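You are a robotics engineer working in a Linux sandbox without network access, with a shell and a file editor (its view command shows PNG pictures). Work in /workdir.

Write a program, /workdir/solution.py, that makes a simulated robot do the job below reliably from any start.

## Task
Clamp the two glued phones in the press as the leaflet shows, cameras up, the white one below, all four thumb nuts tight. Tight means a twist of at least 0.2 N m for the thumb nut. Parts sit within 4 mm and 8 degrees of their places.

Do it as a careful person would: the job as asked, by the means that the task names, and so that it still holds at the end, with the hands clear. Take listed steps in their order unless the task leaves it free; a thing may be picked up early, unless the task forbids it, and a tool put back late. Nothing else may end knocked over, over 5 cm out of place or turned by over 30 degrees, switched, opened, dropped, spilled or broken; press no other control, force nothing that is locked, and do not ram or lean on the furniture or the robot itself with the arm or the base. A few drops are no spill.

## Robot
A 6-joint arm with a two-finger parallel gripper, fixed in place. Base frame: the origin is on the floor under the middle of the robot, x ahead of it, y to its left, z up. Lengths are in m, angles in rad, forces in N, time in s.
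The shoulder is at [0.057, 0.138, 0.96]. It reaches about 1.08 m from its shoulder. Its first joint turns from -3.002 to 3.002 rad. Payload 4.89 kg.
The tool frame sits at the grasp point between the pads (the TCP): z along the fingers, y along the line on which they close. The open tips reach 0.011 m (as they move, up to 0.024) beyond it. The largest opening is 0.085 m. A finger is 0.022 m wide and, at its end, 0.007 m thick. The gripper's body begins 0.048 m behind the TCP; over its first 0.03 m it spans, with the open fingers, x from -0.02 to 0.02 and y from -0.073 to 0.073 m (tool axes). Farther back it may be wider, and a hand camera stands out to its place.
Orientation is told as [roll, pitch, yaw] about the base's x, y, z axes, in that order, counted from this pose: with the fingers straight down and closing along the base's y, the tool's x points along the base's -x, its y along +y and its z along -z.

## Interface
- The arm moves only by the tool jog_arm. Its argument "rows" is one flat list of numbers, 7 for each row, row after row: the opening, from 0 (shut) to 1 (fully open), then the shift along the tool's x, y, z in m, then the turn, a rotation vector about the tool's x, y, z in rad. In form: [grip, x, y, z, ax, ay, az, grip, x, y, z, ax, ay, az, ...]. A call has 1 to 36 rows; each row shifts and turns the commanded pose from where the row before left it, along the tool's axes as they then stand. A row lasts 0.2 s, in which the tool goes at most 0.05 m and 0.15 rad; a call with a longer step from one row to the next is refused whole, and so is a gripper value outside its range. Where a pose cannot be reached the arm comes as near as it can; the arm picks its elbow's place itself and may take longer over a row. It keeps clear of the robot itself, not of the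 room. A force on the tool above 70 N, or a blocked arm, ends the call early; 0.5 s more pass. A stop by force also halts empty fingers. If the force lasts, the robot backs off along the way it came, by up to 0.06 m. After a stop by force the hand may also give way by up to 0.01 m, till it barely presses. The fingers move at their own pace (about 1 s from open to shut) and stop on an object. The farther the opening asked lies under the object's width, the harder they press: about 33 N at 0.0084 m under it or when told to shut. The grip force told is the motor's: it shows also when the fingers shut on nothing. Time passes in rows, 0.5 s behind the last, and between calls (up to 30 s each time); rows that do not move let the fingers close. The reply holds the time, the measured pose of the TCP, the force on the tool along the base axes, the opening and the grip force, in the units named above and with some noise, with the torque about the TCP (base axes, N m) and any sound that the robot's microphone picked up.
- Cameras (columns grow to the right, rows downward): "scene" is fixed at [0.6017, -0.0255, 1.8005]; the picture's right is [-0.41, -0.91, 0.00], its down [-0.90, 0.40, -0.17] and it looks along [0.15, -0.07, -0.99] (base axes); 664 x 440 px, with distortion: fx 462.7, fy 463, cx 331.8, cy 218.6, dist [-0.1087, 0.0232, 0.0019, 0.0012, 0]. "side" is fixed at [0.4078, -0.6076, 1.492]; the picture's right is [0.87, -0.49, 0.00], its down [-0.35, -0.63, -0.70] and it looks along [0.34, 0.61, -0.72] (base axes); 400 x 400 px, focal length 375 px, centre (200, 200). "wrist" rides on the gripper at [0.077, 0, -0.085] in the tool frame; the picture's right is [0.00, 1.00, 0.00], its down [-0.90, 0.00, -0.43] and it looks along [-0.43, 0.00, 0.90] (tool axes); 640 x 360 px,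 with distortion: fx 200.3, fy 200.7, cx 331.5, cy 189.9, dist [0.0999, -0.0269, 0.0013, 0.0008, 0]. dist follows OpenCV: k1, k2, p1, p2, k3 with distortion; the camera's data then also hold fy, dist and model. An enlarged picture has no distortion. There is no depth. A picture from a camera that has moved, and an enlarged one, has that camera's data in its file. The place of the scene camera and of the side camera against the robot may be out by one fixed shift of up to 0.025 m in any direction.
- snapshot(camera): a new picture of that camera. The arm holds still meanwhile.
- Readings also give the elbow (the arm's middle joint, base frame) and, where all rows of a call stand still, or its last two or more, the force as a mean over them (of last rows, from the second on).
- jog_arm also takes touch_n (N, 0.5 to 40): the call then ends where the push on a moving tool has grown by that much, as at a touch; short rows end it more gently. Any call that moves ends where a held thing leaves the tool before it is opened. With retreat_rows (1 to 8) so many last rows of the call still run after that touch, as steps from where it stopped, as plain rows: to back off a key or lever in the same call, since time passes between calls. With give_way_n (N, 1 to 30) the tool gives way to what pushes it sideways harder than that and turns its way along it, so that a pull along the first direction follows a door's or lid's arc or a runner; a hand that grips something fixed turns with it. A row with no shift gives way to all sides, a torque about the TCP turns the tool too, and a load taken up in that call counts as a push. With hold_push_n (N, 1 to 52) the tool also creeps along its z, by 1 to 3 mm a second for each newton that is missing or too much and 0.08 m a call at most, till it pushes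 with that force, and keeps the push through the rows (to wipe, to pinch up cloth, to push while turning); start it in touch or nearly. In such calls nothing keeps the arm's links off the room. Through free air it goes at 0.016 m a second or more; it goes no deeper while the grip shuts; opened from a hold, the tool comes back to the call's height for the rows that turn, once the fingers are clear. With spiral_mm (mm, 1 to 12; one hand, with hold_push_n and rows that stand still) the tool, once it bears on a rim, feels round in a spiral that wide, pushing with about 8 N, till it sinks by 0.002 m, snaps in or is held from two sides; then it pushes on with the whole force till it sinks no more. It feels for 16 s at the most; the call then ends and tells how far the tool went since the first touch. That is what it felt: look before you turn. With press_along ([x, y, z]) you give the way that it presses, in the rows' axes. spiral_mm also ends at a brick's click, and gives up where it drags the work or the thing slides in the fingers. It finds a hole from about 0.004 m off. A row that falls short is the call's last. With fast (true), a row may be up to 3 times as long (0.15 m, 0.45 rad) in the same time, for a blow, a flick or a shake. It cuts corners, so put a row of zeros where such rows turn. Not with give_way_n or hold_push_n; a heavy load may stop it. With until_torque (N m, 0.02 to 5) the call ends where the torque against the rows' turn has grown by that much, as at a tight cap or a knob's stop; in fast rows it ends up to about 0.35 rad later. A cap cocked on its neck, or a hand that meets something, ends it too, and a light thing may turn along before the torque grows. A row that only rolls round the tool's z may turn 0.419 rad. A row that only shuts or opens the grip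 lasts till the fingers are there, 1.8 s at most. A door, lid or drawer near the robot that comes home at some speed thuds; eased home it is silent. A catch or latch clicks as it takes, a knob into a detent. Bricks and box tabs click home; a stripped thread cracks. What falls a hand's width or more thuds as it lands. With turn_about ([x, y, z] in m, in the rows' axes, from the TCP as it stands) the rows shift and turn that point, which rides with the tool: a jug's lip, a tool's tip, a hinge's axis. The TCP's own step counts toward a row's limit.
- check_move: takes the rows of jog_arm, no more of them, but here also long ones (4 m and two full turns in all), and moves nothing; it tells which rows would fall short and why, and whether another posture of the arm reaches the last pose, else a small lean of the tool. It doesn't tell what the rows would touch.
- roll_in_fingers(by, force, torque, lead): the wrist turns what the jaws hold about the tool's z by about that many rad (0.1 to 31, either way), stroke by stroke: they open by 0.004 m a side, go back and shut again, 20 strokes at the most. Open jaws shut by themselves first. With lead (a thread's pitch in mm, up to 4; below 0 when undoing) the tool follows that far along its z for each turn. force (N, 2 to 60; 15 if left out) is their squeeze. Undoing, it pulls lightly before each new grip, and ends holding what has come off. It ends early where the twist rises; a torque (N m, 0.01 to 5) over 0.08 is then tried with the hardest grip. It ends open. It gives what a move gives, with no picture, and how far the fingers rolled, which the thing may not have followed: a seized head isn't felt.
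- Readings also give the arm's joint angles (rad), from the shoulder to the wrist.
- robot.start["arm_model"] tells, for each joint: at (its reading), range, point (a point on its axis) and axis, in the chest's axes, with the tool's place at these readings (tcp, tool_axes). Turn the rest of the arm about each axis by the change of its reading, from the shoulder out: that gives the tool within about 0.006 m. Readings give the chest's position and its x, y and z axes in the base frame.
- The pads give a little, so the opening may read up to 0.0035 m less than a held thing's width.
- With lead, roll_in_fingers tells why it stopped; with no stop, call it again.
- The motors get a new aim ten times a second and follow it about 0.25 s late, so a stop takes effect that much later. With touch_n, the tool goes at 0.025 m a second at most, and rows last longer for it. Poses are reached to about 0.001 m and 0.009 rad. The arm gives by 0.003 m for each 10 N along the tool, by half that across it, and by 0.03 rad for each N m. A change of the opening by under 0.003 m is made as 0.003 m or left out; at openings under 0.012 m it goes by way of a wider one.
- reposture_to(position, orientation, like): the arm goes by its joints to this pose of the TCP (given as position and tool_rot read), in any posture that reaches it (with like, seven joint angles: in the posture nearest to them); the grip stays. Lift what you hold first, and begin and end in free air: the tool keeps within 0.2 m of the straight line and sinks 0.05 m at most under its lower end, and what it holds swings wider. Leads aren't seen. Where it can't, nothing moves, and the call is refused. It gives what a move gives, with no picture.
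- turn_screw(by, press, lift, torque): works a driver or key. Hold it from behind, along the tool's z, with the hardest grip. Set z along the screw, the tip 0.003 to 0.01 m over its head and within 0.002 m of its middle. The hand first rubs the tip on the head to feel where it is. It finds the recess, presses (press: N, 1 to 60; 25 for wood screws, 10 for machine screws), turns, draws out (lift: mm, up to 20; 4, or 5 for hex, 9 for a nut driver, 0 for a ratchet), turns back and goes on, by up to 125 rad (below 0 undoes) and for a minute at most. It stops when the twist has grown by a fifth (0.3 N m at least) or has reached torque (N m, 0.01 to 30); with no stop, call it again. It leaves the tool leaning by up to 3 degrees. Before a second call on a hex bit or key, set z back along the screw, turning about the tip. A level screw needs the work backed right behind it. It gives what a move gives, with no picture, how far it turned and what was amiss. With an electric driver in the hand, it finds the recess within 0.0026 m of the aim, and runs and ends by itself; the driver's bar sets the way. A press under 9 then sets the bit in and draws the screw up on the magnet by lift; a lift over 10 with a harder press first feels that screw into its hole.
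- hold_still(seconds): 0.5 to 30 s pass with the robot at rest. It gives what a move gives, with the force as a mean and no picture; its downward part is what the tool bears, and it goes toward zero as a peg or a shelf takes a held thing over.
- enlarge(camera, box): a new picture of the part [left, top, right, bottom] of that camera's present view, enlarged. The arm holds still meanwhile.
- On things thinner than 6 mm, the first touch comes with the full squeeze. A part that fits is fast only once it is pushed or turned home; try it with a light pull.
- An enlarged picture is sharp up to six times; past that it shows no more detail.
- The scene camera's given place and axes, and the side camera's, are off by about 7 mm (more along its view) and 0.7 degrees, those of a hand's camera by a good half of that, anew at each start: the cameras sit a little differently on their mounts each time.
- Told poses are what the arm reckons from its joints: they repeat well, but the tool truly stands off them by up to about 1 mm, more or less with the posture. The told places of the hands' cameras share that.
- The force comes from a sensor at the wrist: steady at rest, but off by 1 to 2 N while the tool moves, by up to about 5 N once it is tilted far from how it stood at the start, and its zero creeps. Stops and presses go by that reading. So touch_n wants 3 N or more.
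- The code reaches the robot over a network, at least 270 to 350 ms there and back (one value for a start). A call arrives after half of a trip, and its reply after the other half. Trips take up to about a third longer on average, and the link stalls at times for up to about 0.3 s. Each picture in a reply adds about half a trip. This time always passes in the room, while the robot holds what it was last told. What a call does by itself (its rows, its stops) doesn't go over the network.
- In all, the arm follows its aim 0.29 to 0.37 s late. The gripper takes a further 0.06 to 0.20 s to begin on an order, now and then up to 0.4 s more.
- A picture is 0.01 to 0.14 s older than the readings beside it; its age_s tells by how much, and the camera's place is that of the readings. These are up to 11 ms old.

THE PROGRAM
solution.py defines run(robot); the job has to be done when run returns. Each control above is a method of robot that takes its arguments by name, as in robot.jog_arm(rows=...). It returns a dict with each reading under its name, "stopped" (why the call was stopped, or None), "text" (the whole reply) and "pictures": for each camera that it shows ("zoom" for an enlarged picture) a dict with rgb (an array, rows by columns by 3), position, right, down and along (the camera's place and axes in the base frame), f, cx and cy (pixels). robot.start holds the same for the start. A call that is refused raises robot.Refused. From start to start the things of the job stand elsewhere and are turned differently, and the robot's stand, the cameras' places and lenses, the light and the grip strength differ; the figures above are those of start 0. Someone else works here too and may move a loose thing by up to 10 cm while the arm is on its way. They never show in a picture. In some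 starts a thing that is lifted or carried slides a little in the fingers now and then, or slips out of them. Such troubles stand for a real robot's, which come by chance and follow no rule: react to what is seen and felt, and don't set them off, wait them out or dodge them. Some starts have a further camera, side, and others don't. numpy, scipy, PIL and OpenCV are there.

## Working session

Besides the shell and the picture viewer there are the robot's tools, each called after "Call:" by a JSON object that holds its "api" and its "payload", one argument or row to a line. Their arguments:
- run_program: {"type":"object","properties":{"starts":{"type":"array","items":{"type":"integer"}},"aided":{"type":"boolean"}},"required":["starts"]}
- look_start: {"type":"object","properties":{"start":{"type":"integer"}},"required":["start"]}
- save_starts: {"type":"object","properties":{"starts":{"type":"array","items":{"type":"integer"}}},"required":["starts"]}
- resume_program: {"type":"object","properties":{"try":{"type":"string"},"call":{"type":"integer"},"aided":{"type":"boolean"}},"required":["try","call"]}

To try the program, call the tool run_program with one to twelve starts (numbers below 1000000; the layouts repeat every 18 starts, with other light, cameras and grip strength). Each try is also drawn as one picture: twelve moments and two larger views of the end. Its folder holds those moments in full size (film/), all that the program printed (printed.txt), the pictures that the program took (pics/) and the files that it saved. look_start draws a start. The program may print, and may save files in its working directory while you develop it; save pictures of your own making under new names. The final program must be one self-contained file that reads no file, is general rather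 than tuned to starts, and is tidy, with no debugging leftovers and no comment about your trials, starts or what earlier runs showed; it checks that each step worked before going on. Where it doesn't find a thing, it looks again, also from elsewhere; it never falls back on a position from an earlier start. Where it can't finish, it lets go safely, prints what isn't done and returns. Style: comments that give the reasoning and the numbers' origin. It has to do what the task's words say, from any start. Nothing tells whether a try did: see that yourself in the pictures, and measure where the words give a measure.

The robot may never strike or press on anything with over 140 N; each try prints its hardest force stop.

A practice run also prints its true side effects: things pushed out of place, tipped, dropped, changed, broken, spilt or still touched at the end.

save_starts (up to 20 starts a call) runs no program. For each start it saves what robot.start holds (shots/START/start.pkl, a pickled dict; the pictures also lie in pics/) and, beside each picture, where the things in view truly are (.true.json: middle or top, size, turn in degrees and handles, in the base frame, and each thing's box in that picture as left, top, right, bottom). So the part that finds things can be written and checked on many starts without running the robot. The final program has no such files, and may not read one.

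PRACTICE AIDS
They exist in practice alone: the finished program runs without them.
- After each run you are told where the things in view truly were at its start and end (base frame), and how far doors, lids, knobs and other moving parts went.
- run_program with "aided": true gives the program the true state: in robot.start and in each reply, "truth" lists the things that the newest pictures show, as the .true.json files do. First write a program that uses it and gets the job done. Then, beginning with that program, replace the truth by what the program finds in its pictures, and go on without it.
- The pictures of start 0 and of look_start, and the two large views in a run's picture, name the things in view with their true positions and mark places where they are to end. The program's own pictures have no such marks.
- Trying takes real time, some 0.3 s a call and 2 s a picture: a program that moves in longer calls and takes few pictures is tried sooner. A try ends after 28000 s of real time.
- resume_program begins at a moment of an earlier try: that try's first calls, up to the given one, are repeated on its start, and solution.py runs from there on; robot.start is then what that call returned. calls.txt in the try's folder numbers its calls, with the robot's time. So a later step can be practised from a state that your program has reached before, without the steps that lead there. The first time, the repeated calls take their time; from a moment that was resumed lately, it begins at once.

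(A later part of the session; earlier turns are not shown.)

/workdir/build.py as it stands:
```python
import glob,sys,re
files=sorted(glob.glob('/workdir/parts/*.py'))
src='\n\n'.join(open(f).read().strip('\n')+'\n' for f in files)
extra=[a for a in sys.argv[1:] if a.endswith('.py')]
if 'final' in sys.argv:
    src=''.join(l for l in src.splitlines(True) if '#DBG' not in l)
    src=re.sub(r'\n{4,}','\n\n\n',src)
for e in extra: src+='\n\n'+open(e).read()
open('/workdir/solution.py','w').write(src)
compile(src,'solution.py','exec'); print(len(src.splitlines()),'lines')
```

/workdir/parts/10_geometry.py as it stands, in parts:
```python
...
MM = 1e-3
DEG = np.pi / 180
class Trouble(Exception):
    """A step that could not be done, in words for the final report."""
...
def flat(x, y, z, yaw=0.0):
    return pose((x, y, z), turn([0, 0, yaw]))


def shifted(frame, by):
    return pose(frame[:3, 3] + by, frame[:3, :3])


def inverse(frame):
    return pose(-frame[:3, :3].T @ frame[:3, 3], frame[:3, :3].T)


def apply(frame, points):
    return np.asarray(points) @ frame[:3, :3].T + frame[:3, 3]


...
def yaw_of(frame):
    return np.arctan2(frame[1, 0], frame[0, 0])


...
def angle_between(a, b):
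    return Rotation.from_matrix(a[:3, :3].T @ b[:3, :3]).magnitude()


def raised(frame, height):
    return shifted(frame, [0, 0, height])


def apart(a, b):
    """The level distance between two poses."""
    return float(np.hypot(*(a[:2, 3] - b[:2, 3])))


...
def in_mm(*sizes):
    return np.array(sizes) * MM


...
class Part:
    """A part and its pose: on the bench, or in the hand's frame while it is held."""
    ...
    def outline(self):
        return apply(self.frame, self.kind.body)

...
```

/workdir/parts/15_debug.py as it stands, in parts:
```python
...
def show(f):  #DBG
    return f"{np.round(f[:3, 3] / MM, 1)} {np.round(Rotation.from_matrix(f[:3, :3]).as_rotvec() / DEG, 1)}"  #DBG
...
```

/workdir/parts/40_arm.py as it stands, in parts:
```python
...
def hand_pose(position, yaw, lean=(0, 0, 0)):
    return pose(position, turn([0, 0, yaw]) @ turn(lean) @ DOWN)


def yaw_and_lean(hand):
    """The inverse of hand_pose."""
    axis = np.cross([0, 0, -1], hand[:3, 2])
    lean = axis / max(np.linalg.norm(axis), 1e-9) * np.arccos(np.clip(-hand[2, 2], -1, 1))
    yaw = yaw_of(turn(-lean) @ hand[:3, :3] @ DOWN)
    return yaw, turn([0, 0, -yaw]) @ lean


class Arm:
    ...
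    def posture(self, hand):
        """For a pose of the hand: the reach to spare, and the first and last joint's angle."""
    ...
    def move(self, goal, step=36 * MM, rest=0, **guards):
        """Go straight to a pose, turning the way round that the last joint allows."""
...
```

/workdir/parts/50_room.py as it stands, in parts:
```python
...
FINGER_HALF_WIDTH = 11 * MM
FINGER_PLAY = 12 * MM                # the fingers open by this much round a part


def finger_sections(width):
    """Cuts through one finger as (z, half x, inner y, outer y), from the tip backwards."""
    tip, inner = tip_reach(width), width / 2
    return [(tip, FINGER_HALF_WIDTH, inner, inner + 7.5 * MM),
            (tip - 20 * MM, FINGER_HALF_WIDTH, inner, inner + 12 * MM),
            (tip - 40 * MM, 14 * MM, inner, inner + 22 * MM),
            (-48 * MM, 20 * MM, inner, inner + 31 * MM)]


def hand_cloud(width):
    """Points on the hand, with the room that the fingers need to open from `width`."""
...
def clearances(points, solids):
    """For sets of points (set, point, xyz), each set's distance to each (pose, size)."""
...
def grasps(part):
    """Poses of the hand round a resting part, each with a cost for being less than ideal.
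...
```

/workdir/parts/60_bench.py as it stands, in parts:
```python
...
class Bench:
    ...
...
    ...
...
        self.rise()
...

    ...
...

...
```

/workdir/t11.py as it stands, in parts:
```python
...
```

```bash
        self.wrist = Camera(robot, "wrist")
        self.camera_in_hand = inverse(self.arm.measured()) @ self.wrist.plain.told
        self.level = BENCH_GUESS
        self.press = None                # at bench level
        self.mat = None                  # its lowest and highest corner in the press's frame
        self.rack = None
        self.loose = []
        self.mounted = []
        self.held = None

    # ---- moving

    def holds(self):
        """Is the part still in the fingers? Without it they shut 9 mm further."""
        return self.held is not None and abs(self.arm.width() - self.held.kind.width) < 4 * MM

    def aloft(self, hand, height=CARRY_HEIGHT):
        """The pose moved up or down so that the lowest point of hand and load is at `height`."""
        points = hand_cloud(self.arm.width())
        if self.held is not None:
            points = np.vstack([points, self.held.outline()])
        return self.arm.within_reach(raised(hand, self.level + height - apply(hand, points)[:, 2].min()))

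    def go(self, hand, **pace):
        """A move through free air. A part that slips out ends it, and the caller sees to that."""
        hand = self.arm.within_reach(hand)
        for _ in range(3):
            stopped = self.arm.move(hand, **pace)
            if stopped: log("go stopped:", stopped, self.arm.width())  #DBG
            if self.held is not None and not self.holds():
                return
            if self.arm.is_at(hand):
                return
            if stopped and "force" in stopped:
                break
        raise Trouble(f"the arm did not get through ({stopped or 'out of reach'})")

    def rise(self):
        """Lift to carrying height; straight up for the first 4 cm, out of holes and off studs."""
        top = self.aloft(self.arm.aim)
        climb = top[2, 3] - self.arm.aim[2, 3]
        if apart(top, self.arm.aim) > 1 * MM and climb > 45 * MM:
            self.go(raised(self.arm.aim, 40 * MM), step=20 * MM)
        if climb > 3 * MM:
            self.go(top, step=25 * MM)

    def travel(self, hand, height=CARRY_HEIGHT):
        """Over everything on the bench to above a pose."""
        self.rise()
        if self.held is None or self.holds():
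            self.go(self.aloft(hand, height))

    def park(self, towards):
        """Clear the scene camera's view: drawn in, and turned to the side away from the wall."""
        bearing = self.arm.bearing(towards) - 50 * DEG
        spot = self.arm.shoulder + 0.38 * np.array([np.cos(bearing), np.sin(bearing), 0])
        self.rise()
        self.go(hand_pose([*spot[:2], self.level + 0.25], bearing))

    # ---- room

    def solids(self, but=None):
        fixed = [(self.press, BASE_SIZE)]
        fixed += [(self.press @ flat(*stud, 0), STUD_SIZE) for stud in STUDS]
        parts = self.loose + self.mounted + [self.rack] * (self.rack is not None)
        return fixed + [solid for part in parts if part is not but for solid in part.solids()]

    def best_pose(self, options, width, but=None, lift=45 * MM):
        """Of (pose, cost) options for the hand, the best one that is in reach and has room."""
        here = self.arm.posture(self.arm.aim)[2]
        poses, costs = [], []
        for hand, cost in options:
            spare, _, last = self.arm.posture(hand)
            spare = min(spare, self.arm.posture(raised(hand, lift))[0])
            if spare > 6 * MM and abs(last) < ROLL_LIMIT:
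                poses.append(hand)
                costs.append(cost + 0.3 * abs(last - here) + max(0, 1 - spare / (25 * MM)) * 4)
        if not poses:
            return None
        points = np.array([apply(hand, cloud) for cloud in [hand_cloud(width)] for hand in poses])
        near = [(frame, size) for frame, size in self.solids(but)
                if min(apart(frame, hand) for hand in poses) < 0.2 + size[0] / 2]
        gaps = clearances(points, near + [(flat(*poses[0][:2, 3], self.level - 1), np.ones(3))])
        costs += (np.clip(12 * MM - gaps[:, :-1], 0, None) ** 2).sum(1) / (4 * MM) ** 2
        # The wall, the leaflet and the next job stand beyond the mat, to the sides and behind.
        local = apply(inverse(self.press), points)
        beyond = np.max([self.mat[0, 0] - local[..., 0], local[..., 0] - self.mat[1, 0],
                         local[..., 1] - self.mat[1, 1]], axis=(0, 2))
        costs += 2 * (np.clip(beyond, 0, None) / (50 * MM)) ** 2
        costs[gaps.min(1) < 0] = np.inf
        log("  pose of", len(poses), "cost %.1f gap %.1f beyond %.0f" % (costs.min(), gaps[np.argmin(costs), :-1].min() / MM, beyond[np.argmin(costs)] / MM), "yaw/lean", *[np.round(np.array(a) / DEG) for a in yaw_and_lean(poses[np.argmin(costs)])], "spare %.3f j6 %.2f" % self.arm.posture(poses[np.argmin(costs)])[::2])  #DBG
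        return poses[np.argmin(costs)] if np.isfinite(costs.min()) else None

    # ---- looking

    def look(self, points, margin):
        """An enlarged hand camera view of some points and a margin round them."""
        hand = self.arm.measured()
        around = np.vstack([points + margin * way for way in np.vstack([np.eye(3)[:2], -np.eye(3)[:2]])])
        view = self.wrist.enlarge(self.wrist.pixels(around, hand @ self.camera_in_hand))
        # Only a finger's near half can hide what lies between the fingers.
        for side in (1, -1):
            view.hide(apply(self.hand_in(view), [
                (x, side * (y + 0.5 * MM), z) for z, half, inner, outer
                in finger_sections(self.arm.width()) for x in (0, half) for y in (inner, outer)]))
        return view

    def hand_in(self, view):
        """The hand's pose at a view; the camera's told pose has more digits than the tool's."""
        return view.told @ inverse(self.camera_in_hand)

    def spot_press(self):
        """The press as the scene camera sees it, with the arm out of the way."""
        for attempt in range(3):
            view = self.scene.snapshot() if attempt else self.scene.plain
            mat = self.scene.balance(view)
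            middle = self.arm.aim[:3, 3]
            if mat is not None:
                ray = view.camera[:3, :3] @ [*(np.median(np.argwhere(mat), 0)[::-1] - view.centre)
                                             / view.focal, 1]
                middle = view.camera[:3, 3] + ray * (self.level - view.camera[2, 3]) / ray[2]
            self.park(middle)
            found = find([self.scene.snapshot()], BASE, np.r_[middle[:2], self.level], 0.35,
                         depth=30 * MM)
            if found and found[0][0] > 0.55:
                return self.facing_robot(found[0][1])
        raise Trouble("the press is not to be seen")

    def facing_robot(self, press):
        """The press looks the same from both sides; its y is to point away from the robot."""
        away = press[:2, 1] @ (press[:2, 3] - self.arm.shoulder[:2]) > 0
        return press if away else press @ flat(0, 0, 0, np.pi)

    def calibrate(self):
        """Measure the press and the bench height, and correct both cameras by them."""
        spotted = self.spot_press()
        self.level = spotted[2, 3]
        press = self.approach_press(spotted)
        self.level = press[2, 3]
        # Opposite views cancel the camera's error; two heights and side steps tell a turn
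        # of the camera from a shift.
        sights = []
        for yaw, x, y, height in ((180, 0, 0, 0.17), (90, 0.04, -0.02, 0.125),
                                  (90, -0.04, -0.02, 0.17), (0, 0, 0, 0.115)):
            self.travel(hand_pose(apply(press, [x, y, 0]), yaw_of(press) + yaw * DEG), height)
            view = self.look(apply(press, BASE.body), 15 * MM)
            frame, score = refine(view, BASE, press, 10 * MM, 6 * MM)
            log("calib", round(score, 2), show(inverse(press) @ frame), sketch(view, [(BASE, frame)], "base"))  #DBG
            if score > 0.45:
                sights.append((view, frame))
        if len(sights) < 3:
            raise Trouble("the press could not be measured")
        self.level = self.feel_top(press) - BASE_SIZE[2]
        press[2, 3] = self.level
        self.press, self.wrist.mount = adjust(press, sights)
        log("press", show(self.press), "mount", show(self.wrist.mount), "scene", show(inverse(self.press) @ spotted))  #DBG
        told = self.scene.plain.told
        self.scene.mount = inverse(told) @ self.press @ inverse(spotted) @ told

    def approach_press(self, spotted):
        """Find the press with the hand camera; the scene camera is off by up to 3 cm."""
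        for attempt, yaw in enumerate((90, 180, 0)):
            self.travel(hand_pose(apply(spotted, [0, -0.03, 0]), yaw_of(spotted) + yaw * DEG), 0.19)
            if attempt == 0:
                self.wrist.balance(self.wrist.snapshot())
            view = self.look(apply(spotted, BASE.body), 70 * MM)
            found = [pair for step in in_mm(-45, -30, -15, 0, 15, 30, 45)
                     for pair in find([view], BASE, spotted[:3, 3] + [0, 0, step], 0.17, depth=15 * MM)]
            score, press = max(found, key=lambda pair: pair[0], default=(0, None))
            log("first sight", round(score, 2))  #DBG
            if score > 0.5:
                return self.facing_robot(press)
        raise Trouble("the hand camera does not find the press")

    def feel_top(self, press):
        """The height of the press's top, by a touch of the shut fingers."""
        hand = hand_pose(apply(press, [0, 0, BASE_SIZE[2] + tip_reach(0)]), yaw_of(press))
        self.arm.opening = 0.0
        self.travel(hand)
        self.go(raised(hand, 14 * MM))
        if not self.arm.move(raised(hand, -14 * MM), step=1.5 * MM, touch_n=3.5):
            raise Trouble("the press is not where it was seen")
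        self.arm.use(self.robot.hold_still, seconds=0.5)
        log("touch", self.arm.reading["position"], self.arm.reading.get("mean force"))  #DBG
        return self.arm.aim[2, 3] - tip_reach(0)

    # ---- the map of loose parts

    def missing(self, kind):
        """How many parts of a kind are neither mounted nor on the map."""
        return KIT[kind] - sum(part.kind is kind for part in self.mounted + self.loose)

    def survey(self):
        """Map the loose parts anew, in four enlarged pictures of the scene camera."""
        self.park(self.press[:3, 3])
        corners = self.scene.pixels(apply(self.press, [(x, y, 0) for x in WORK_AREA[:, 0]
                                                       for y in WORK_AREA[:, 1]]))
        low = np.maximum(corners.min(0), 0)
        size = np.minimum(corners.max(0), self.scene.plain.clear.shape[::-1]) - low
        views = [self.scene.enlarge(low + size * (0.44 * np.array([i, j]) + [[0], [0.56]]))
                 for i in (0, 1) for j in (0, 1)]
        if self.mat is None:
            self.mat = mat_corners(views, self.press)
            log("mat", np.round(self.mat / MM))  #DBG
        self.loose = []
        self.take_stock(views, self.press[:3, 3], 0.52)

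    def take_stock(self, views, centre, half):
        """Add to the map what the views show of the parts that are missing from it."""
        if self.rack is None:
            found = find(views, RACK, centre, half)
            if found and found[0][0] > 0.4:
                self.rack = Part(RACK, found[0][1])
                self.rack.frame[2, 3] = self.level
        sightings = [(score, kind, frame) for kind in KIT if self.missing(kind) and kind is not PIN
                     for score, frame in find(views, kind, centre, half)]
        if self.rack is not None and self.missing(PIN):
            for hole in RACK_HOLES:
                frame = self.rack.frame @ pose(hole)
                frame, score = refine(best_view(views, frame), PIN, frame, 4 * MM)
                sightings += [(score, PIN, frame)] * (score > 0.25)
        for score, kind, frame in sorted(sightings, key=lambda sighting: -sighting[0]):
            local = (inverse(self.press) @ frame)[:2, 3]
            taken = any(apart(frame, other.frame) < 0.4 * (kind.size[1] + other.kind.size[1])
                        for other in self.loose + self.mounted)
            if (self.missing(kind) and not taken
                    and (WORK_AREA[0] < local).all() and (local < WORK_AREA[1]).all()):
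                part = Part(kind, frame)
                part.note_lens(best_view(views, frame))
                self.loose.append(part)
                log("  stock", kind.name, round(score, 2), np.round(local / MM), round(part.lens_evidence, 1))  #DBG
EOF
cat >> parts/30_finding.py <<'EOF'


def best_view(views, frame):
    return max(views, key=lambda view: view.margin(frame[:3, 3]))


def mat_corners(views, press):
    """The mat's lowest and highest x and y in the press's frame."""
    points, like = tint_map(views, "blue", press[:3, 3], 0.45, 3 * MM)
    local = apply(inverse(press), points[largest_patch(like > 0.5)])
    return np.percentile(local[:, :2], (0.3, 99.7), axis=0)


def adjust(press, sights):
    """The press's place and the hand camera's mounting error that suit all views of it."""
    edges = []
    for view, frame in sights:
        points, normals = contour(view, BASE, frame, 240)
        uv, found = find_edges(view, view.project(apply(frame, points)), normals, 2.0)
        edges.append((view, points[found], normals[found], uv[found]))

    def misses(x):
        frame, mount = press @ flat(x[0], x[1], 0, x[2]), nudge(x[3:])
        return np.concatenate([
            ((view.project(apply(frame, points), view.told @ mount) - uv) * normals).sum(1)
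            / view.scale(press[:3, 3]) for view, points, normals, uv in edges])

    x = np.zeros(9)
    spread = np.array([0.01, 0.01, 0.1, 0.005, 0.005, 0.005, 0.01, 0.01, 0.01])
    for width in in_mm(3, 0.8, 0.3):
        x = solve(misses, spread, x, width)
    log("adjust median miss %.2f" % (np.median(np.abs(misses(x))) / MM))  #DBG
    return press @ flat(x[0], x[1], 0, x[2]), nudge(x[3:])
EOF
python3 - <<'EOF'
p='/workdir/parts/30_finding.py';s=open(p).read()
a=s.index("def mat_pixels");b=s.index("def tint_share")
s=s[:a]+'''def largest_patch(mask):
    count, labels = cv2.connectedComponents(mask.astype(np.uint8))
    return labels == 1 + np.argmax(np.bincount(labels.ravel(), minlength=count + 1)[1:])


def mat_pixels(view):
    mat = largest_patch(likeness(view.soft, "blue") > 0.5)
    return mat if mat.mean() > 0.01 else None


'''+s[b:]
s=s.replace('''        view = max(views, key=lambda view: view.margin(frame[:3, 3]))
        frame, score = refine(view, kind''','''        frame, score = refine(best_view(views, frame), kind''')
s=s.replace('''    ranges = {name: (-leeway, leeway, grain) for name in "xy"}
''','''    ranges = {name: (-leeway, leeway, grain) for name in "xy"}
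    if kind.size[0] > 0.1:
        # Shifted along its length, a long part still fits its two long edges.
        ranges["x"] = (-3 * leeway, 3 * leeway, 1.5 * grain)
''')
open(p,'w').write(s)
p='/workdir/parts/10_geometry.py';s=open(p).read()
s+='''
    def note_lens(self, view, hand=np.eye(4)):
        """Turn a phone's frame end for end if its lens is seen at the other end."""
        if self.kind in (WHITE, GREEN):
            # Glare can whiten the lens in one view, so all views count together.
            self.lens_evidence += lens_end(view, hand @ self.frame)
            if self.lens_evidence < 0:
                self.frame = self.frame @ flat(0, 0, 0, np.pi)
                self.lens_evidence *= -1
'''
open(p,'w').write(s)
EOF
cat > parts/70_job.py <<'EOF'
# ---------------------------------------------------------------- the job

SQUEEZE = 9 * MM                     # an opening this far under the width gives the full 33 N
STROKE = 2.9                         # the last joint's angle at each end of a turning stroke
SNUG_TORQUE = 0.12
TIGHT_TORQUE = 0.3                   # 0.2 N m is asked for; the fingers slip at 0.45


class Job(Bench):
    """The steps of the leaflet."""

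    def assemble(self):
        self.calibrate()
        self.survey()
        for hole in PIN_HOLES:
            self.mount(PIN, self.press @ pose(hole))
        height = BASE_SIZE[2]
        for kind in (PAD, WHITE, PAD, GREEN, PAD, PLATE):
            self.mount(kind, self.press @ flat(0, 0, height))
            height += kind.size[2]
        for stud in STUDS:
            self.mount(SLEEVE, self.press @ flat(*stud, height))
        height += SLEEVE.size[2]
        for stud in STUDS:
            self.mount(NUT, self.press @ flat(*stud, height))
        for nut in self.mounted[-4:]:
            self.tighten(nut)

    def mount(self, kind, seat):
        """Fetch a part of this kind and bring it to its seat, as often as it takes."""
        for _ in range(8):
            log("=== mount", kind.name, "real %.0f" % (_time.time() - _DBG["t0"]))  #DBG
            if self.fetch(kind) and self.install(kind, seat):
                self.mounted.append(Part(kind, seat))
                return
        raise Trouble(f"a {kind.name} could not be brought to its place")

    # ---- taking a part

    def choose(self, kind):
        """The loose part of a kind to take next: the one nearest to the robot."""
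        if not any(part.kind is kind for part in self.loose):
            self.survey()
        parts = [part for part in self.loose if part.kind is kind]
        if not parts:
            raise Trouble(f"no {kind.name} is to be found")
        return min(parts, key=lambda part: apart(part.frame, pose(self.arm.shoulder)))

    def plan_grasp(self, part):
        return self.best_pose(grasps(part), part.kind.width, but=part)

    def sight(self, part, leeway):
        """Measure a part where it is expected. If it is not there, the map is out of date."""
        view = self.look(part.outline(), leeway * (1.5 if part.kind.round else 3.5))
        frame, score = refine(view, part.kind, part.frame, leeway, 0.5 * MM)
        log("sight", part.kind.name, round(score, 2), show(inverse(part.frame) @ frame), sketch(view, [(part.kind, frame)], "see " + part.kind.name))  #DBG
        if score < (0.3 if part.kind is PIN else 0.45):
            self.loose = []
            return False
        frame[2, 3] = part.frame[2, 3]
        part.frame = frame
        part.note_lens(view)
        return True

    def overlook(self, part, grasp):
        """A place over the mat, where nothing tall stands, from which a part is seen."""
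        local = apply(inverse(self.press), part.frame[:3, 3])
        local[:2] = np.clip(local[:2], self.mat[0] - [0, 0.1], self.mat[1] - [0, 20 * MM])
        hand = self.aloft(hand_pose(apply(self.press, local), 0))
        way = part.frame[:2, 3] - hand[:2, 3]
        yaw = self.arm.bearing(hand[:3, 3]) if grasp is None else yaw_and_lean(grasp)[0]
        if np.linalg.norm(way) > 30 * MM:
            yaw = np.arctan2(way[1], way[0])
        hand = hand_pose(hand[:3, 3], yaw)
        last = self.arm.posture(hand)[2]
        return hand @ flat(0, 0, 0, np.clip(last, -ROLL_LIMIT, ROLL_LIMIT) - last)

    def fetch(self, kind):
        """Pick up a part. It may have been moved meanwhile, so it is sighted on the way down."""
        part = self.choose(kind)
        part.frame[2, 3] = self.level + RACK_HOLES[0, 2] * (kind is PIN)
        self.rise()
        self.arm.opening = kind.width + FINGER_PLAY
        self.travel(self.overlook(part, self.plan_grasp(part)))
        if not self.sight(part, 12 * MM):
            return False
        grasp = self.plan_grasp(part)
        if grasp is None:
            raise Trouble(f"there is no room to grip a {kind.name}")
        if angle_between(grasp, self.arm.aim) > 45 * DEG:
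            self.travel(hand_pose(self.arm.aim[:3, 3], yaw_and_lean(grasp)[0]))
        if apart(grasp, self.arm.aim) > 15 * MM:
            self.travel(grasp)
        self.go(raised(grasp, 38 * MM))
        before = part.frame
        if not self.sight(part, 5 * MM) or apart(before, part.frame) > 4 * MM:
            return False
        if angle_between(before, part.frame) > 4 * DEG:
            return False
        return self.pick_up(part, part.frame @ inverse(before) @ grasp)

    def pick_up(self, part, grasp):
        kind = part.kind
        self.go(raised(grasp, 22 * MM))
        if self.arm.move(grasp, step=5 * MM, touch_n=7):
            log("blocked", self.arm.reading["stopped"], (self.arm.aim - grasp)[2, 3])  #DBG
            self.loose = []
            return False
        self.arm.grip(kind.width - SQUEEZE if kind is not PIN else 0)
        self.loose.remove(part)
        # The fingers centre the part, and square it if it has flat sides.
        frame = inverse(self.arm.measured()) @ part.frame
        log("gripped", self.arm.width(), show(frame), self.arm.reading["contact_force"])  #DBG
        frame[1, 3] = 0
        if kind in (PAD, WHITE, GREEN):
            frame = frame @ flat(0, 0, 0, -np.arctan(frame[1, 0] / frame[1, 1]))
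        part.frame, self.held = frame, part
        if self.holds():
            self.rise()
        return self.holds() or self.lose()

    def lose(self):
        """The fingers are empty: where the part is now has to be found out."""
        log("LOST", self.arm.width(), self.arm.reading["position"], self.arm.reading["text"][:200])  #DBG
        self.arm.grip(self.held.kind.width + FINGER_PLAY)
        self.held = None
        self.loose = []
        return False

    # ---- placing a part

    def measure_held(self):
        """Look how the part sits in the fingers now. Gives whether it was made out."""
        part, kind = self.held, self.held.kind
        view = self.look(apply(self.arm.measured(), part.outline()), 6 * MM if kind.round else 15 * MM)
        hand = self.hand_in(view)
        expected, pivot = hand @ part.frame, hand @ pose((0, 0, tip_reach(kind.width) - 5 * MM))
        yaw = 0 if kind.round else 0.05
        slide = 8 * MM if kind.round else 20 * MM
        frame, share = fit(view, kind, expected, [slide, 1 * MM, 4 * MM, 0.01, 0.2, yaw],
                           grid(x=(-slide, slide, 1 * MM), z=(-3 * MM, 9 * MM, 1.5 * MM),
                                pitch=(-0.48, 0.48, 0.04)), pivot)
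        log("held", kind.name, round(share, 2), show(inverse(pivot) @ frame @ inverse(expected) @ pivot))  #DBG
        # A small part's distance shows poorly, so unless it has plainly slid, its depth in
        # the fingers is taken to be the same as before.
        steady, steady_share = fit(view, kind, expected, [1 * MM, 1 * MM, 0.2 * MM, 0.005, 0.01, yaw],
                                   grid(), pivot)
        if steady_share > share - 0.06:
            frame, share = steady, steady_share
        log("  steady", round(steady_share, 2), show(inverse(pivot) @ steady @ inverse(expected) @ pivot), sketch(view, [(kind, frame)], "held " + kind.name))  #DBG
        if share < 0.4:
            return False
        part.frame = inverse(hand) @ frame
        part.note_lens(view, hand)
        return True

    def plan_place(self, seat):
        """The hand's pose that puts the held part on a seat, in any turn that suits the part."""
        part = self.held
        ways = 36 if part.kind.round else 1 if part.kind in (WHITE, GREEN) else 2
        hands = [seat @ flat(0, 0, 0, 2 * np.pi * i / ways) @ inverse(part.frame) for i in range(ways)]
        if part.kind is NUT:
            # It has to turn about the tool's axis, and the first stroke is to be a long one.
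            if hands[0][2, 2] > -np.cos(3 * DEG):
                return None
            return self.best_pose([(hand, 3 * self.arm.posture(hand)[2]) for hand in hands], NUT.width)
        return self.best_pose([(hand, 0) for hand in hands], part.kind.width)

    def install(self, kind, seat):
        """Bring the held part to its seat and let go. Gives whether it is there."""
        for attempt in range(4):
            hand = self.plan_place(seat)
            if hand is None:
                break
            self.travel(hand)
            if not self.holds():
                return self.lose()
            if not self.measure_held():
                continue
            hand = self.plan_place(seat)
            if hand is None:
                break
            if angle_between(hand, self.arm.aim) > 15 * DEG:
                self.travel(hand)
            if self.insert(hand, seat, attempt):
                self.let_go()
                return True
            if not self.holds():
                return self.lose()
        self.set_aside()
        return False

    def insert(self, hand, seat, attempt):
        """Lower the held part into the press. Gives whether it has come home."""
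        kind = self.held.kind
        mouth = self.level + (BASE_SIZE[2] if kind is PIN else STUD_SIZE[2]) - seat[2, 3]
        self.arm.settle(raised(hand, mouth + 5 * MM), self.held.frame[:3, 3])
        if not self.holds():
            return False
        if kind is NUT:
            return self.start_nut(hand, seat, mouth)
        # A flat part that catches by one end turns in the fingers at about 5 N; the round
        # ones need more to ride in over their chamfers.
        self.arm.move(raised(hand, -1.5 * MM), step=4 * MM, touch_n=10 if kind.round else 4)
        short = (self.arm.measured() - hand)[2, 3]
        log("insert short %.1f" % (short / MM), self.arm.reading["stopped"], self.arm.reading["contact_force"], self.arm.width())  #DBG
        return self.holds() and short < (4 * MM if kind is PIN else 2 * MM)

    def let_go(self):
        self.arm.grip(self.held.kind.width + FINGER_PLAY)
        self.held = None
        self.rise()

    def set_aside(self):
        """Stand the held part on a free spot of the mat, from where it is taken anew."""
        part, kind = self.held, self.held.kind
        self.rise()
        (left, front), (right, back) = self.mat
        inset = max(kind.size[0] / 2, 40 * MM)
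        spots = [self.press @ flat(x, y, 0) for x in np.arange(left + inset, right - inset, 15 * MM)
                 for y in np.arange(front + 45 * MM, back - 45 * MM, 15 * MM)]
        spots = [spot for spot in spots if self.arm.posture(hand_pose(spot[:3, 3], 0))[0] > 60 * MM]
        room = clearances(np.array([apply(raised(spot, 3 * MM), footprint(kind)) for spot in spots]),
                          self.solids()).min(1)
        ways = 24 if kind.round else 2
        options = [(spots[i] @ flat(0, 0, 0, 2 * np.pi * way / ways) @ inverse(part.frame),
                    -min(room[i], 40 * MM) / (5 * MM))
                   for i in np.argsort(-room)[:12] if room[i] > 4 * MM for way in range(ways)]
        hand = self.best_pose(options, kind.width)
        if hand is None:
            raise Trouble(f"there is no room to set down a {kind.name}")
        self.travel(hand)
        if self.holds():
            self.go(raised(hand, 15 * MM))
        if not self.holds():
            self.lose()
            return
        self.arm.move(raised(hand, -3 * MM), step=3 * MM, touch_n=6)
        log("set aside short %.1f" % ((self.arm.measured() - hand)[2, 3] / MM))  #DBG
        part.frame = hand @ part.frame
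        self.loose.append(part)
        self.let_go()

    # ---- the nuts

    def stroke(self, end, pitch=0.0):
        """Poses that roll the hand until its last joint is at `end`, following a thread."""
        angle = end - self.arm.posture(self.arm.aim)[2]
        count = int(abs(angle) / 0.41) + 1
        return [self.arm.aim @ flat(0, 0, pitch * part / (2 * np.pi), part)
                for part in angle * np.arange(1, count + 1) / count]

    def start_nut(self, hand, seat, mouth):
        """Set the held nut on its stud's tip and run it down until it is snug."""
        arm = self.arm
        arm.move(raised(hand, mouth - 5 * MM), step=2 * MM, touch_n=4)
        log("nut sunk %.1f" % ((mouth - (arm.measured() - hand)[2, 3]) / MM), arm.reading["stopped"], arm.reading["contact_force"])  #DBG
        for count in range(10):
            stopped = arm.send(self.stroke(STROKE, THREAD_PITCH), until_torque=SNUG_TORQUE)
            short = (arm.measured() - hand)[2, 3]
            log("stroke", count, "short %.1f" % (short / MM), np.round((arm.measured() - seat)[:2, 3] / MM, 1), arm.reading["contact_force"], arm.reading["moment"], arm.width(), (stopped or "")[:50], "j6 %.2f" % arm.reading["joint angles"][-1])  #DBG
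            if stopped:
                return short < 2 * MM
            arm.grip(NUT.width + FINGER_PLAY)
            arm.move(hand_pose([*seat[:2, 3], arm.aim[2, 3]], yaw_and_lean(arm.aim)[0])) if count == 0 else None
            back = self.stroke(-STROKE)
            arm.send(back + back[-1:], [arm.opening] * len(back) + [NUT.width - SQUEEZE])
        return False

    def tighten(self, nut):
        """Turn a snug nut until it stands still under the full torque."""
        hand = self.plan_grasp(nut)
        self.arm.opening = NUT.width + FINGER_PLAY
        self.travel(hand)
        self.go(raised(hand, 18 * MM))
        if self.arm.move(hand, step=4 * MM, touch_n=7):
            raise Trouble("the fingers did not get round a nut")
        for _ in range(5):
            reply = self.arm.use(self.robot.roll_in_fingers, by=2.0, force=30, torque=TIGHT_TORQUE,
                                 lead=THREAD_PITCH / MM)
            self.arm.opening = self.arm.width()
            log("tighten", reply["fingers rolled"], reply["strokes"], reply["stopped"], reply["position"], reply["gripper_width"])  #DBG
            if reply["stopped"] and "torque" in reply["stopped"] and abs(reply["fingers rolled"]) < 0.1:
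                self.rise()
                return
        raise Trouble("a nut did not come tight")


def run(robot):
    job = Job(robot)
    try:
        job.assemble()
        job.park(job.press[:3, 3])
        print("done", "real %.0f" % (_time.time() - _DBG["t0"]))  #DBG
    except Trouble as trouble:
        print("Not finished:", trouble)
EOF
cat >> parts/50_room.py <<'EOF'


def footprint(kind):
    """Points all over a part's underside."""
    x, y = np.meshgrid(*(np.linspace(-size / 2, size / 2, int(size / (8 * MM)) + 2)
                         for size in kind.size[:2]))
    return np.c_[x.ravel(), y.ravel(), np.zeros(x.size)]
EOF
python3 build.py
cat > t11.py <<'EOF'
from t7 import *
import pickle,time
def log(*a): print('   ',*a)
import dev; dev.log=log
class R: pass
for i in range(18):
    r=R();r.start=pickle.load(open(f'shots/{i}/start.pkl','rb'));b=Job(r);T=things(i);b.level=.73
    P=[F for k,F,t in T if k is PIN];b.rack=Part(RACK,shifted(P[0],(P[1]-P[0])[:3,3]/2-[0,0,.004]))
    v=View(load(f'shots/{i}/pics/000_scene.png'),np.eye(4));m=mat_pixels(v);g=MAT_COLOUR/np.median(v.rgb[m],0);v=View(load(f'shots/{i}/pics/000_scene.png'),np.eye(4),g)
    mid=np.mean([F[:3,3] for k,F,t in T],0);f=find([v],BASE,np.r_[mid[:2],.75],.35,depth=.03)
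    sp=b.facing_robot(f[0][1]);b.press=flat(*(b.rack.frame@flat(.195,-.105,0))[:2,3],.73,yaw_of(P[0]))
    b.mat=mat_corners([v],sp);b.loose=[Part(k,F) for k,F,t in T];out=[]
    dev.log=lambda *a:out.append(a)
    print(i,round(f[0][0],2),np.round((inverse(b.press)@sp)[:3,3]*1000),np.round(b.mat.ravel()*1000));t=time.time()
    for p in b.loose:
        out.clear();h=b.plan_grasp(p)
        if h is None or -h[2,2]<.999 or float(out[0][2].split()[1])>8: print('    ',p.kind.name,np.round((inverse(b.press)@p.frame)[:2,3],2),*(out[0] if out else ['NONE']))
print(time.time()-t)
EOF
python3 t11.py
```

```text
1330 lines
0 0.93 [25. 10.  7.] [-291. -216.  293.  138.]
     silicone pad [-0.31  0.05]   pose of 55 cost 8.1 gap 25.6 beyond 100 yaw/lean 10.0 [0. 0. 0.] spare 0.043 j6 0.01
     press plate [0.24 0.1 ]   pose of 292 cost 7.6 gap 81.3 beyond 20 yaw/lean -30.0 [ 0. -5.  0.] spare 0.030 j6 0.09
     buffer sleeve [-0.22  0.24]   pose of 28 cost 29.6 gap 22.8 beyond 124 yaw/lean -160.0 [-0. 40.  0.] spare 0.027 j6 2.88
1 0.93 [-0. -9. 13.] [-291. -217.  292.  136.]
     silicone pad [-0.35 -0.05]   pose of 84 cost 13.8 gap 49.9 beyond 130 yaw/lean 7.0 [0. 0. 0.] spare 0.177 j6 0.15
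2 0.91 [17. -2. 17.] [-291. -217.  288.  137.]
     silicone pad [-0.37 -0.01]   pose of 160 cost 17.4 gap 64.9 beyond 147 yaw/lean 0.0 [0. 0. 0.] spare 0.147 j6 0.36
3 0.95 [28. -9. 23.] [-290. -218.  293.  137.]
     silicone pad [-0.33  0.13]   pose of 58 cost 11.3 gap 35.7 beyond 117 yaw/lean -9.0 [0. 0. 0.] spare 0.056 j6 0.19
4 0.93 [ 1.  7. 19.] [-291. -217.  291.  137.]
     silicone pad [-0.21  0.04]   pose of 190 cost 8.1 gap 2.3 beyond -24 yaw/lean 40.0 [0. 0. 0.] spare 0.136 j6 -1.53
     buffer sleeve [0.27 0.12]   pose of 192 cost 11.6 gap 10.1 beyond 39 yaw/lean -90.0 [  0. -15.   0.] spare 0.037 j6 0.23
5 0.93 [10. -6. 11.] [-291. -216.  290.  137.]
     silicone pad [-0.22  0.04]   pose of 190 cost 10.4 gap 1.8 beyond -23 yaw/lean 90.0 [0. 0. 0.] spare 0.150 j6 -1.62
6 0.94 [10. -7. 15.] [-291. -216.  291.  135.]
     silicone pad [-0.27  0.23] NONE
7 0.96 [14.  8. 11.] [-288. -216.  288.  138.]
8 0.92 [-5. -5. 14.] [-294. -217.  291.  138.]
     silicone pad [-0.32 -0.03]   pose of 190 cost 8.3 gap 65.3 beyond 97 yaw/lean 130.0 [0. 0. 0.] spare 0.255 j6 -2.01
     silicone pad [-0.32  0.18]   pose of 132 cost 11.8 gap 35.7 beyond 119 yaw/lean 72.0 [0. 0. 0.] spare 0.066 j6 -1.06
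9 0.94 [ 19. -16.  22.] [-291. -218.  294.  135.]
     silicone pad [-0.32 -0.11]   pose of 95 cost 8.7 gap 15.6 beyond 104 yaw/lean 8.0 [0. 0. 0.] spare 0.331 j6 -0.03
10 0.95 [ 6.  2. 21.] [-290. -217.  290.  137.]
11 0.92 [ 18. -10.  24.] [-290. -217.  291.  137.]
     silicone pad [-0.33  0.17]   pose of 132 cost 11.6 gap 38.6 beyond 119 yaw/lean -25.0 [0. 0. 0.] spare 0.071 j6 0.65
12 0.96 [ -6. -10.   3.] [-291. -216.  288.  135.]
     silicone pad [-0.29  0.24]   pose of 80 cost 24.5 gap 46.8 beyond 117 yaw/lean -21.0 [ -0. -15.   0.] spare 0.049 j6 0.49
13 0.94 [  6. -25.  20.] [-291. -217.  292.  136.]
14 0.93 [-0.  7. 18.] [-291. -216.  291.  138.]
     silicone pad [-0.33  0.07]   pose of 57 cost 11.6 gap 38.5 beyond 120 yaw/lean 11.0 [0. 0. 0.] spare 0.053 j6 -0.10
     buffer sleeve [0.31 0.13]   pose of 75 cost 16.0 gap 13.8 beyond 49 yaw/lean -50.0 [ -0. -30.   0.] spare 0.027 j6 0.30
15 0.93 [17. -4. 17.] [-291. -217.  291.  137.]
16 0.95 [-4.  2. 33.] [-291. -216.  288.  136.]
     silicone pad [-0.32  0.17]   pose of 66 cost 23.7 gap 38.7 beyond 114 yaw/lean -86.0 [ 0. 15.  0.] spare 0.009 j6 1.49
17 0.94 [10. -3. 34.] [-291. -216.  291.  138.]
     silicone pad [-0.18  0.04]   pose of 190 cost 11.7 gap 0.9 beyond -18 yaw/lean -89.0 [0. 0. 0.] spare 0.129 j6 1.65
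4.966510534286499
```

```bash
cd /workdir && python3 - <<'EOF'
p='/workdir/parts/50_room.py';s=open(p).read()
s=s.replace("FINGER_PLAY = 12 * MM ","FINGER_PLAY = 9 * MM  ")
open(p,'w').write(s)
p='/workdir/parts/70_job.py';s=open(p).read()
s=s.replace('''        if grasp is None:
            raise Trouble(f"there is no room to grip a {kind.name}")
        if angle_between(grasp, self.arm.aim) > 45 * DEG:
            self.travel(hand_pose(self.arm.aim[:3, 3], yaw_and_lean(grasp)[0]))
        if apart(grasp, self.arm.aim) > 15 * MM:
            self.travel(grasp)
        self.go(raised(grasp, 38 * MM))
''','''        if grasp is None:
            self.shove(part)
            return False
        self.come_down(raised(grasp, 38 * MM))
''')
s=s.replace('''    def pick_up(self, part, grasp):''','''    def come_down(self, hand):
        """From an overlook: turn there, so that the camera does not swing at the wall."""
        if angle_between(hand, self.arm.aim) > 45 * DEG:
            self.travel(hand_pose(self.arm.aim[:3, 3], yaw_and_lean(hand)[0]))
        if apart(hand, self.arm.aim) > 15 * MM:
            self.travel(hand)
        self.go(hand)

    def shove(self, part):
        """Slide a part that is out of reach or hemmed in to where it can be gripped."""
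        kind, others = part.kind, self.solids(but=part)
        for distance in in_mm(30, 50, 70, 90, 110):
            for quarter in range(4):
                way = (part.frame @ flat(0, 0, 0, quarter * np.pi / 2))[:3, 0]
                path = [shifted(part.frame, way * length) for length in np.linspace(8 * MM, distance, 8)]
                sweep = np.array([apply(raised(frame, 3 * MM), footprint(kind)) for frame in path])
                if (clearances(sweep, others).min() < 3 * MM
                        or self.off_mat(sweep[-1]) > max(self.off_mat(part.outline()), 0)):
                    continue
                grasp = self.best_pose(grasps(Part(kind, path[-1])), kind.width, but=part)
                # Two fingers apart push it straight.
                spacing = 0.35 * kind.size[1 - quarter % 2] * (not kind.round)
                hand = self.best_pose(pushes(part, quarter, spacing), spacing)
                if grasp is None or hand is None or self.arm.posture(grasp)[0] < 30 * MM:
                    continue
                log("shove", distance, quarter)  #DBG
                self.arm.opening = spacing
                self.come_down(raised(hand, 38 * MM))
                if not self.arm.move(hand, step=5 * MM, touch_n=7):
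                    self.arm.move(shifted(hand, way * (distance + PUSH_GAP)), step=5 * MM, touch_n=15)
                log("shoved", self.arm.reading["stopped"], self.arm.reading["contact_force"])  #DBG
                self.go(shifted(self.arm.aim, -5 * MM * way))
                part.frame = path[-1]
                return
        raise Trouble(f"there is no room to grip a {kind.name}")

    def pick_up(self, part, grasp):''')
open(p,'w').write(s)
p='/workdir/parts/60_bench.py';s=open(p).read()
s=s.replace('''    def best_pose(self''','''    def off_mat(self, points):
        """How far points stand out beyond the mat."""
        local = apply(inverse(self.press), points)[:, :2]
        return max((self.mat[0] - local).max(), (local - self.mat[1]).max())

    def best_pose(self''')
open(p,'w').write(s)
p='/workdir/parts/50_room.py';s=open(p).read()
s=s.replace('''def footprint(kind):''','''def pushes(part, quarter, spacing):
    """Poses of the hand behind one of a part's four sides, each with a cost."""
    side = part.frame @ flat(0, 0, 0, quarter * np.pi / 2)
    way, cloud, found = side[:3, 0], hand_cloud(spacing), []
    for yaw in yaw_of(side) + np.array([0, np.pi]):
        for tilt in np.arange(-45, 46, 5) * DEG:
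            hand = hand_pose((0, 0, 0), yaw, (0, tilt, 0))
            points = apply(hand, cloud)
            lowest = points[:, 2].min()
            front = (points[points[:, 2] < lowest + part.kind.size[2]] @ way).max()
            back = front + PUSH_GAP + part.kind.size[quarter % 2] / 2
            found.append((shifted(hand, side[:3, 3] - back * way + [0, 0, 2.5 * MM - lowest]),
                          10 * abs(tilt)))
    return found


def footprint(kind):''')
s=s.replace('''

def finger_sections''','''PUSH_GAP = 6 * MM                    # the fingers come down this far behind what they push


def finger_sections''',1)
open(p,'w').write(s)
EOF
python3 build.py
cat >> t11.py <<'EOF'
EOF
sed -i 's/for i in range(18):/for i in (4,6,16,17):/; s/^print(time.time()-t)//' t11.py
cat >> t11.py <<'EOF'
        if h is None:
            dev.log=log;b.come_down=lambda h:print('HAND',show(inverse(b.press)@h));b.arm.move=lambda *a,**k:None;b.go=lambda *a:None;b.shove(p);dev.log=lambda *a:out.append(a)
EOF
python3 t11.py
```

```text
1385 lines
4 0.93 [ 1.  7. 19.] [-291. -217.  291.  137.]
     buffer sleeve [0.27 0.12]   pose of 192 cost 11.4 gap 11.4 beyond 39 yaw/lean -90.0 [  0. -15.   0.] spare 0.037 j6 0.23
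6 0.94 [10. -7. 15.] [-291. -216.  291.  135.]
     silicone pad [-0.27  0.23] NONE
      pose of 94 cost 20.1 gap 30.1 beyond 145 yaw/lean 100.0 [0. 0. 0.] spare 0.009 j6 -1.62
      pose of 5 cost 27.3 gap 6.0 beyond 160 yaw/lean 10.0 [  0. -25.   0.] spare 0.035 j6 -0.05
      pose of 158 cost 12.9 gap 16.8 beyond 125 yaw/lean 100.0 [0. 0. 0.] spare 0.030 j6 -1.62
      pose of 5 cost 27.3 gap 6.0 beyond 160 yaw/lean 10.0 [  0. -25.   0.] spare 0.035 j6 -0.05
      pose of 190 cost 10.6 gap 12.7 beyond 104 yaw/lean 100.0 [0. 0. 0.] spare 0.049 j6 -1.61
      pose of 5 cost 27.3 gap 6.0 beyond 160 yaw/lean 10.0 [  0. -25.   0.] spare 0.035 j6 -0.05
    shove 0.07 1
HAND [-276.6  270.4   65.1] [-123.9  103.9   27.5]
    shoved None [0.0, 0.0, 0.0]
16 0.95 [-4.  2. 33.] [-291. -216.  288.  136.]
     silicone pad [-0.32  0.17]   pose of 66 cost 23.7 gap 38.7 beyond 114 yaw/lean -86.0 [ 0. 15.  0.] spare 0.009 j6 1.49
17 0.94 [10. -3. 34.] [-291. -216.  291.  138.]
     silicone pad [-0.18  0.04]   pose of 190 cost 8.6 gap 2.3 beyond -18 yaw/lean -89.0 [0. 0. 0.] spare 0.129 j6 1.65
```

```bash
cd /workdir && wc -l parts/*
```

```text
  181 parts/10_geometry.py
   16 parts/15_debug.py
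  172 parts/20_vision.py
  161 parts/30_finding.py
  136 parts/40_arm.py
   91 parts/50_room.py
  287 parts/60_bench.py
  329 parts/70_job.py
 1373 total
```

Call:
{"api": "run_program", "payload": {
  "starts": [1,0],
  "aided": true
}}

```text
start 1: the program ran to its end; ended at 244 s after 136 calls; force stops 0; side effects: none; picture: runs/010_start1/film.png
truly, at the start (base frame, m): silicone pad middle [0.611, 0.192, 0.734], turned 180.0 degrees; glued phone middle [0.624, -0.224, 0.735], turned -94.0 degrees; silicone pad middle [0.727, 0.151, 0.734], turned -93.0 degrees; glued phone middle [0.72, -0.252, 0.735], turned 97.0 degrees; silicone pad middle [0.737, 0.325, 0.734], turned -173.0 degrees; press plate middle [0.851, -0.265, 0.746], turned -69.0 degrees; stop pin middle [0.895, 0.195, 0.761], turned -90.0 degrees; stop pin middle [0.895, 0.155, 0.761], turned -90.0 degrees; buffer sleeve middle [0.822, 0.132, 0.737], turned 92.0 degrees; buffer sleeve middle [0.582, -0.072, 0.737], turned -141.0 degrees; buffer sleeve middle [0.864, 0.099, 0.737], turned 16.0 degrees; buffer sleeve middle [0.644, 0.121, 0.737], turned 96.0 degrees; thumb nut middle [0.652, -0.01, 0.737], turned 46.0 degrees; thumb nut middle [0.581, 0.27, 0.737], turned 10.0 degrees; thumb nut middle [0.583, 0.066, 0.737], turned -137.0 degrees; thumb nut middle [0.686, -0.115, 0.737], turned -90.0 degrees
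truly, at the end (base frame, m): silicone pad middle [0.79, -0.031, 0.752], turned 89.0 degrees; glued phone middle [0.79, -0.029, 0.761], turned -90.0 degrees; silicone pad middle [0.789, -0.031, 0.77], turned -90.0 degrees; glued phone middle [0.791, -0.032, 0.779], turned -90.0 degrees; silicone pad middle [0.737, 0.325, 0.734], turned -173.0 degrees; press plate middle [0.851, -0.265, 0.746], turned -69.0 degrees; stop pin middle [0.79, -0.101, 0.763], turned -94.0 degrees; stop pin middle [0.79, 0.04, 0.763], turned -90.0 degrees; buffer sleeve middle [0.822, 0.132, 0.737], turned 92.0 degrees; buffer sleeve middle [0.582, -0.072, 0.737], turned -141.0 degrees; buffer sleeve middle [0.864, 0.099, 0.737], turned 16.0 degrees; buffer sleeve middle [0.644, 0.121, 0.737], turned 96.0 degrees; thumb nut middle [0.652, -0.01, 0.737], turned 46.0 degrees; thumb nut middle [0.581, 0.27, 0.737], turned 10.0 degrees; thumb nut middle [0.583, 0.066, 0.737], turned -137.0 degrees; thumb nut middle [0.686, -0.115, 0.737], turned -90.0 degrees
Not finished: no green phone is to be found

start 0: the program ran to its end; ended at 1113 s after 464 calls; force stops 0; side effects: none; picture: runs/010_start0/film.png
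truly, at the start (base frame, m): silicone pad middle [0.687, 0.254, 0.734], turned 86.0 degrees; glued phone middle [0.688, -0.105, 0.735], turned 82.0 degrees; silicone pad middle [0.792, 0.148, 0.734], turned -90.0 degrees; glued phone middle [0.746, -0.265, 0.735], turned -107.0 degrees; silicone pad middle [0.893, 0.294, 0.734], turned 10.0 degrees; press plate middle [0.94, -0.259, 0.746], turned -59.0 degrees; stop pin middle [0.945, 0.195, 0.761], turned -90.0 degrees; stop pin middle [0.945, 0.155, 0.761], turned -90.0 degrees; buffer sleeve middle [1.078, 0.204, 0.737], turned 178.0 degrees; buffer sleeve middle [0.623, -0.308, 0.737], turned -13.0 degrees; buffer sleeve middle [0.913, 0.099, 0.737], turned -9.0 degrees; buffer sleeve middle [0.712, 0.008, 0.737], turned -59.0 degrees; thumb nut middle [0.643, 0.057, 0.737], turned -98.0 degrees; thumb nut middle [0.625, 0.0, 0.737], turned 107.0 degrees; thumb nut middle [0.925, -0.037, 0.737], turned 130.0 degrees; thumb nut middle [0.661, -0.242, 0.737], turned -171.0 degrees
truly, at the end (base frame, m): silicone pad middle [0.839, -0.029, 0.751], turned 90.0 degrees; glued phone middle [0.84, -0.027, 0.76], turned -91.0 degrees; silicone pad middle [0.839, -0.028, 0.769], turned -90.0 degrees; glued phone middle [0.84, -0.027, 0.778], turned -91.0 degrees; silicone pad middle [0.841, -0.028, 0.787], turned -90.0 degrees; press plate middle [0.841, -0.028, 0.807], turned -90.0 degrees; stop pin middle [0.841, -0.1, 0.763], turned -90.0 degrees; stop pin middle [0.84, 0.042, 0.763], turned -95.0 degrees; buffer sleeve middle [0.806, -0.077, 0.806], turned 162.0 degrees; buffer sleeve middle [0.874, -0.077, 0.805], turned 15.0 degrees; buffer sleeve middle [0.873, 0.018, 0.805], turned -8.0 degrees; buffer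 sleeve middle [0.807, 0.019, 0.806], turned -66.0 degrees; thumb nut middle [0.807, 0.019, 0.82], turned 63.0 degrees; thumb nut middle [0.874, -0.077, 0.82], turned -178.0 degrees; thumb nut middle [0.807, -0.077, 0.82], turned -150.0 degrees; thumb nut middle [0.874, 0.019, 0.82], turned 127.0 degrees
done real 1670
```

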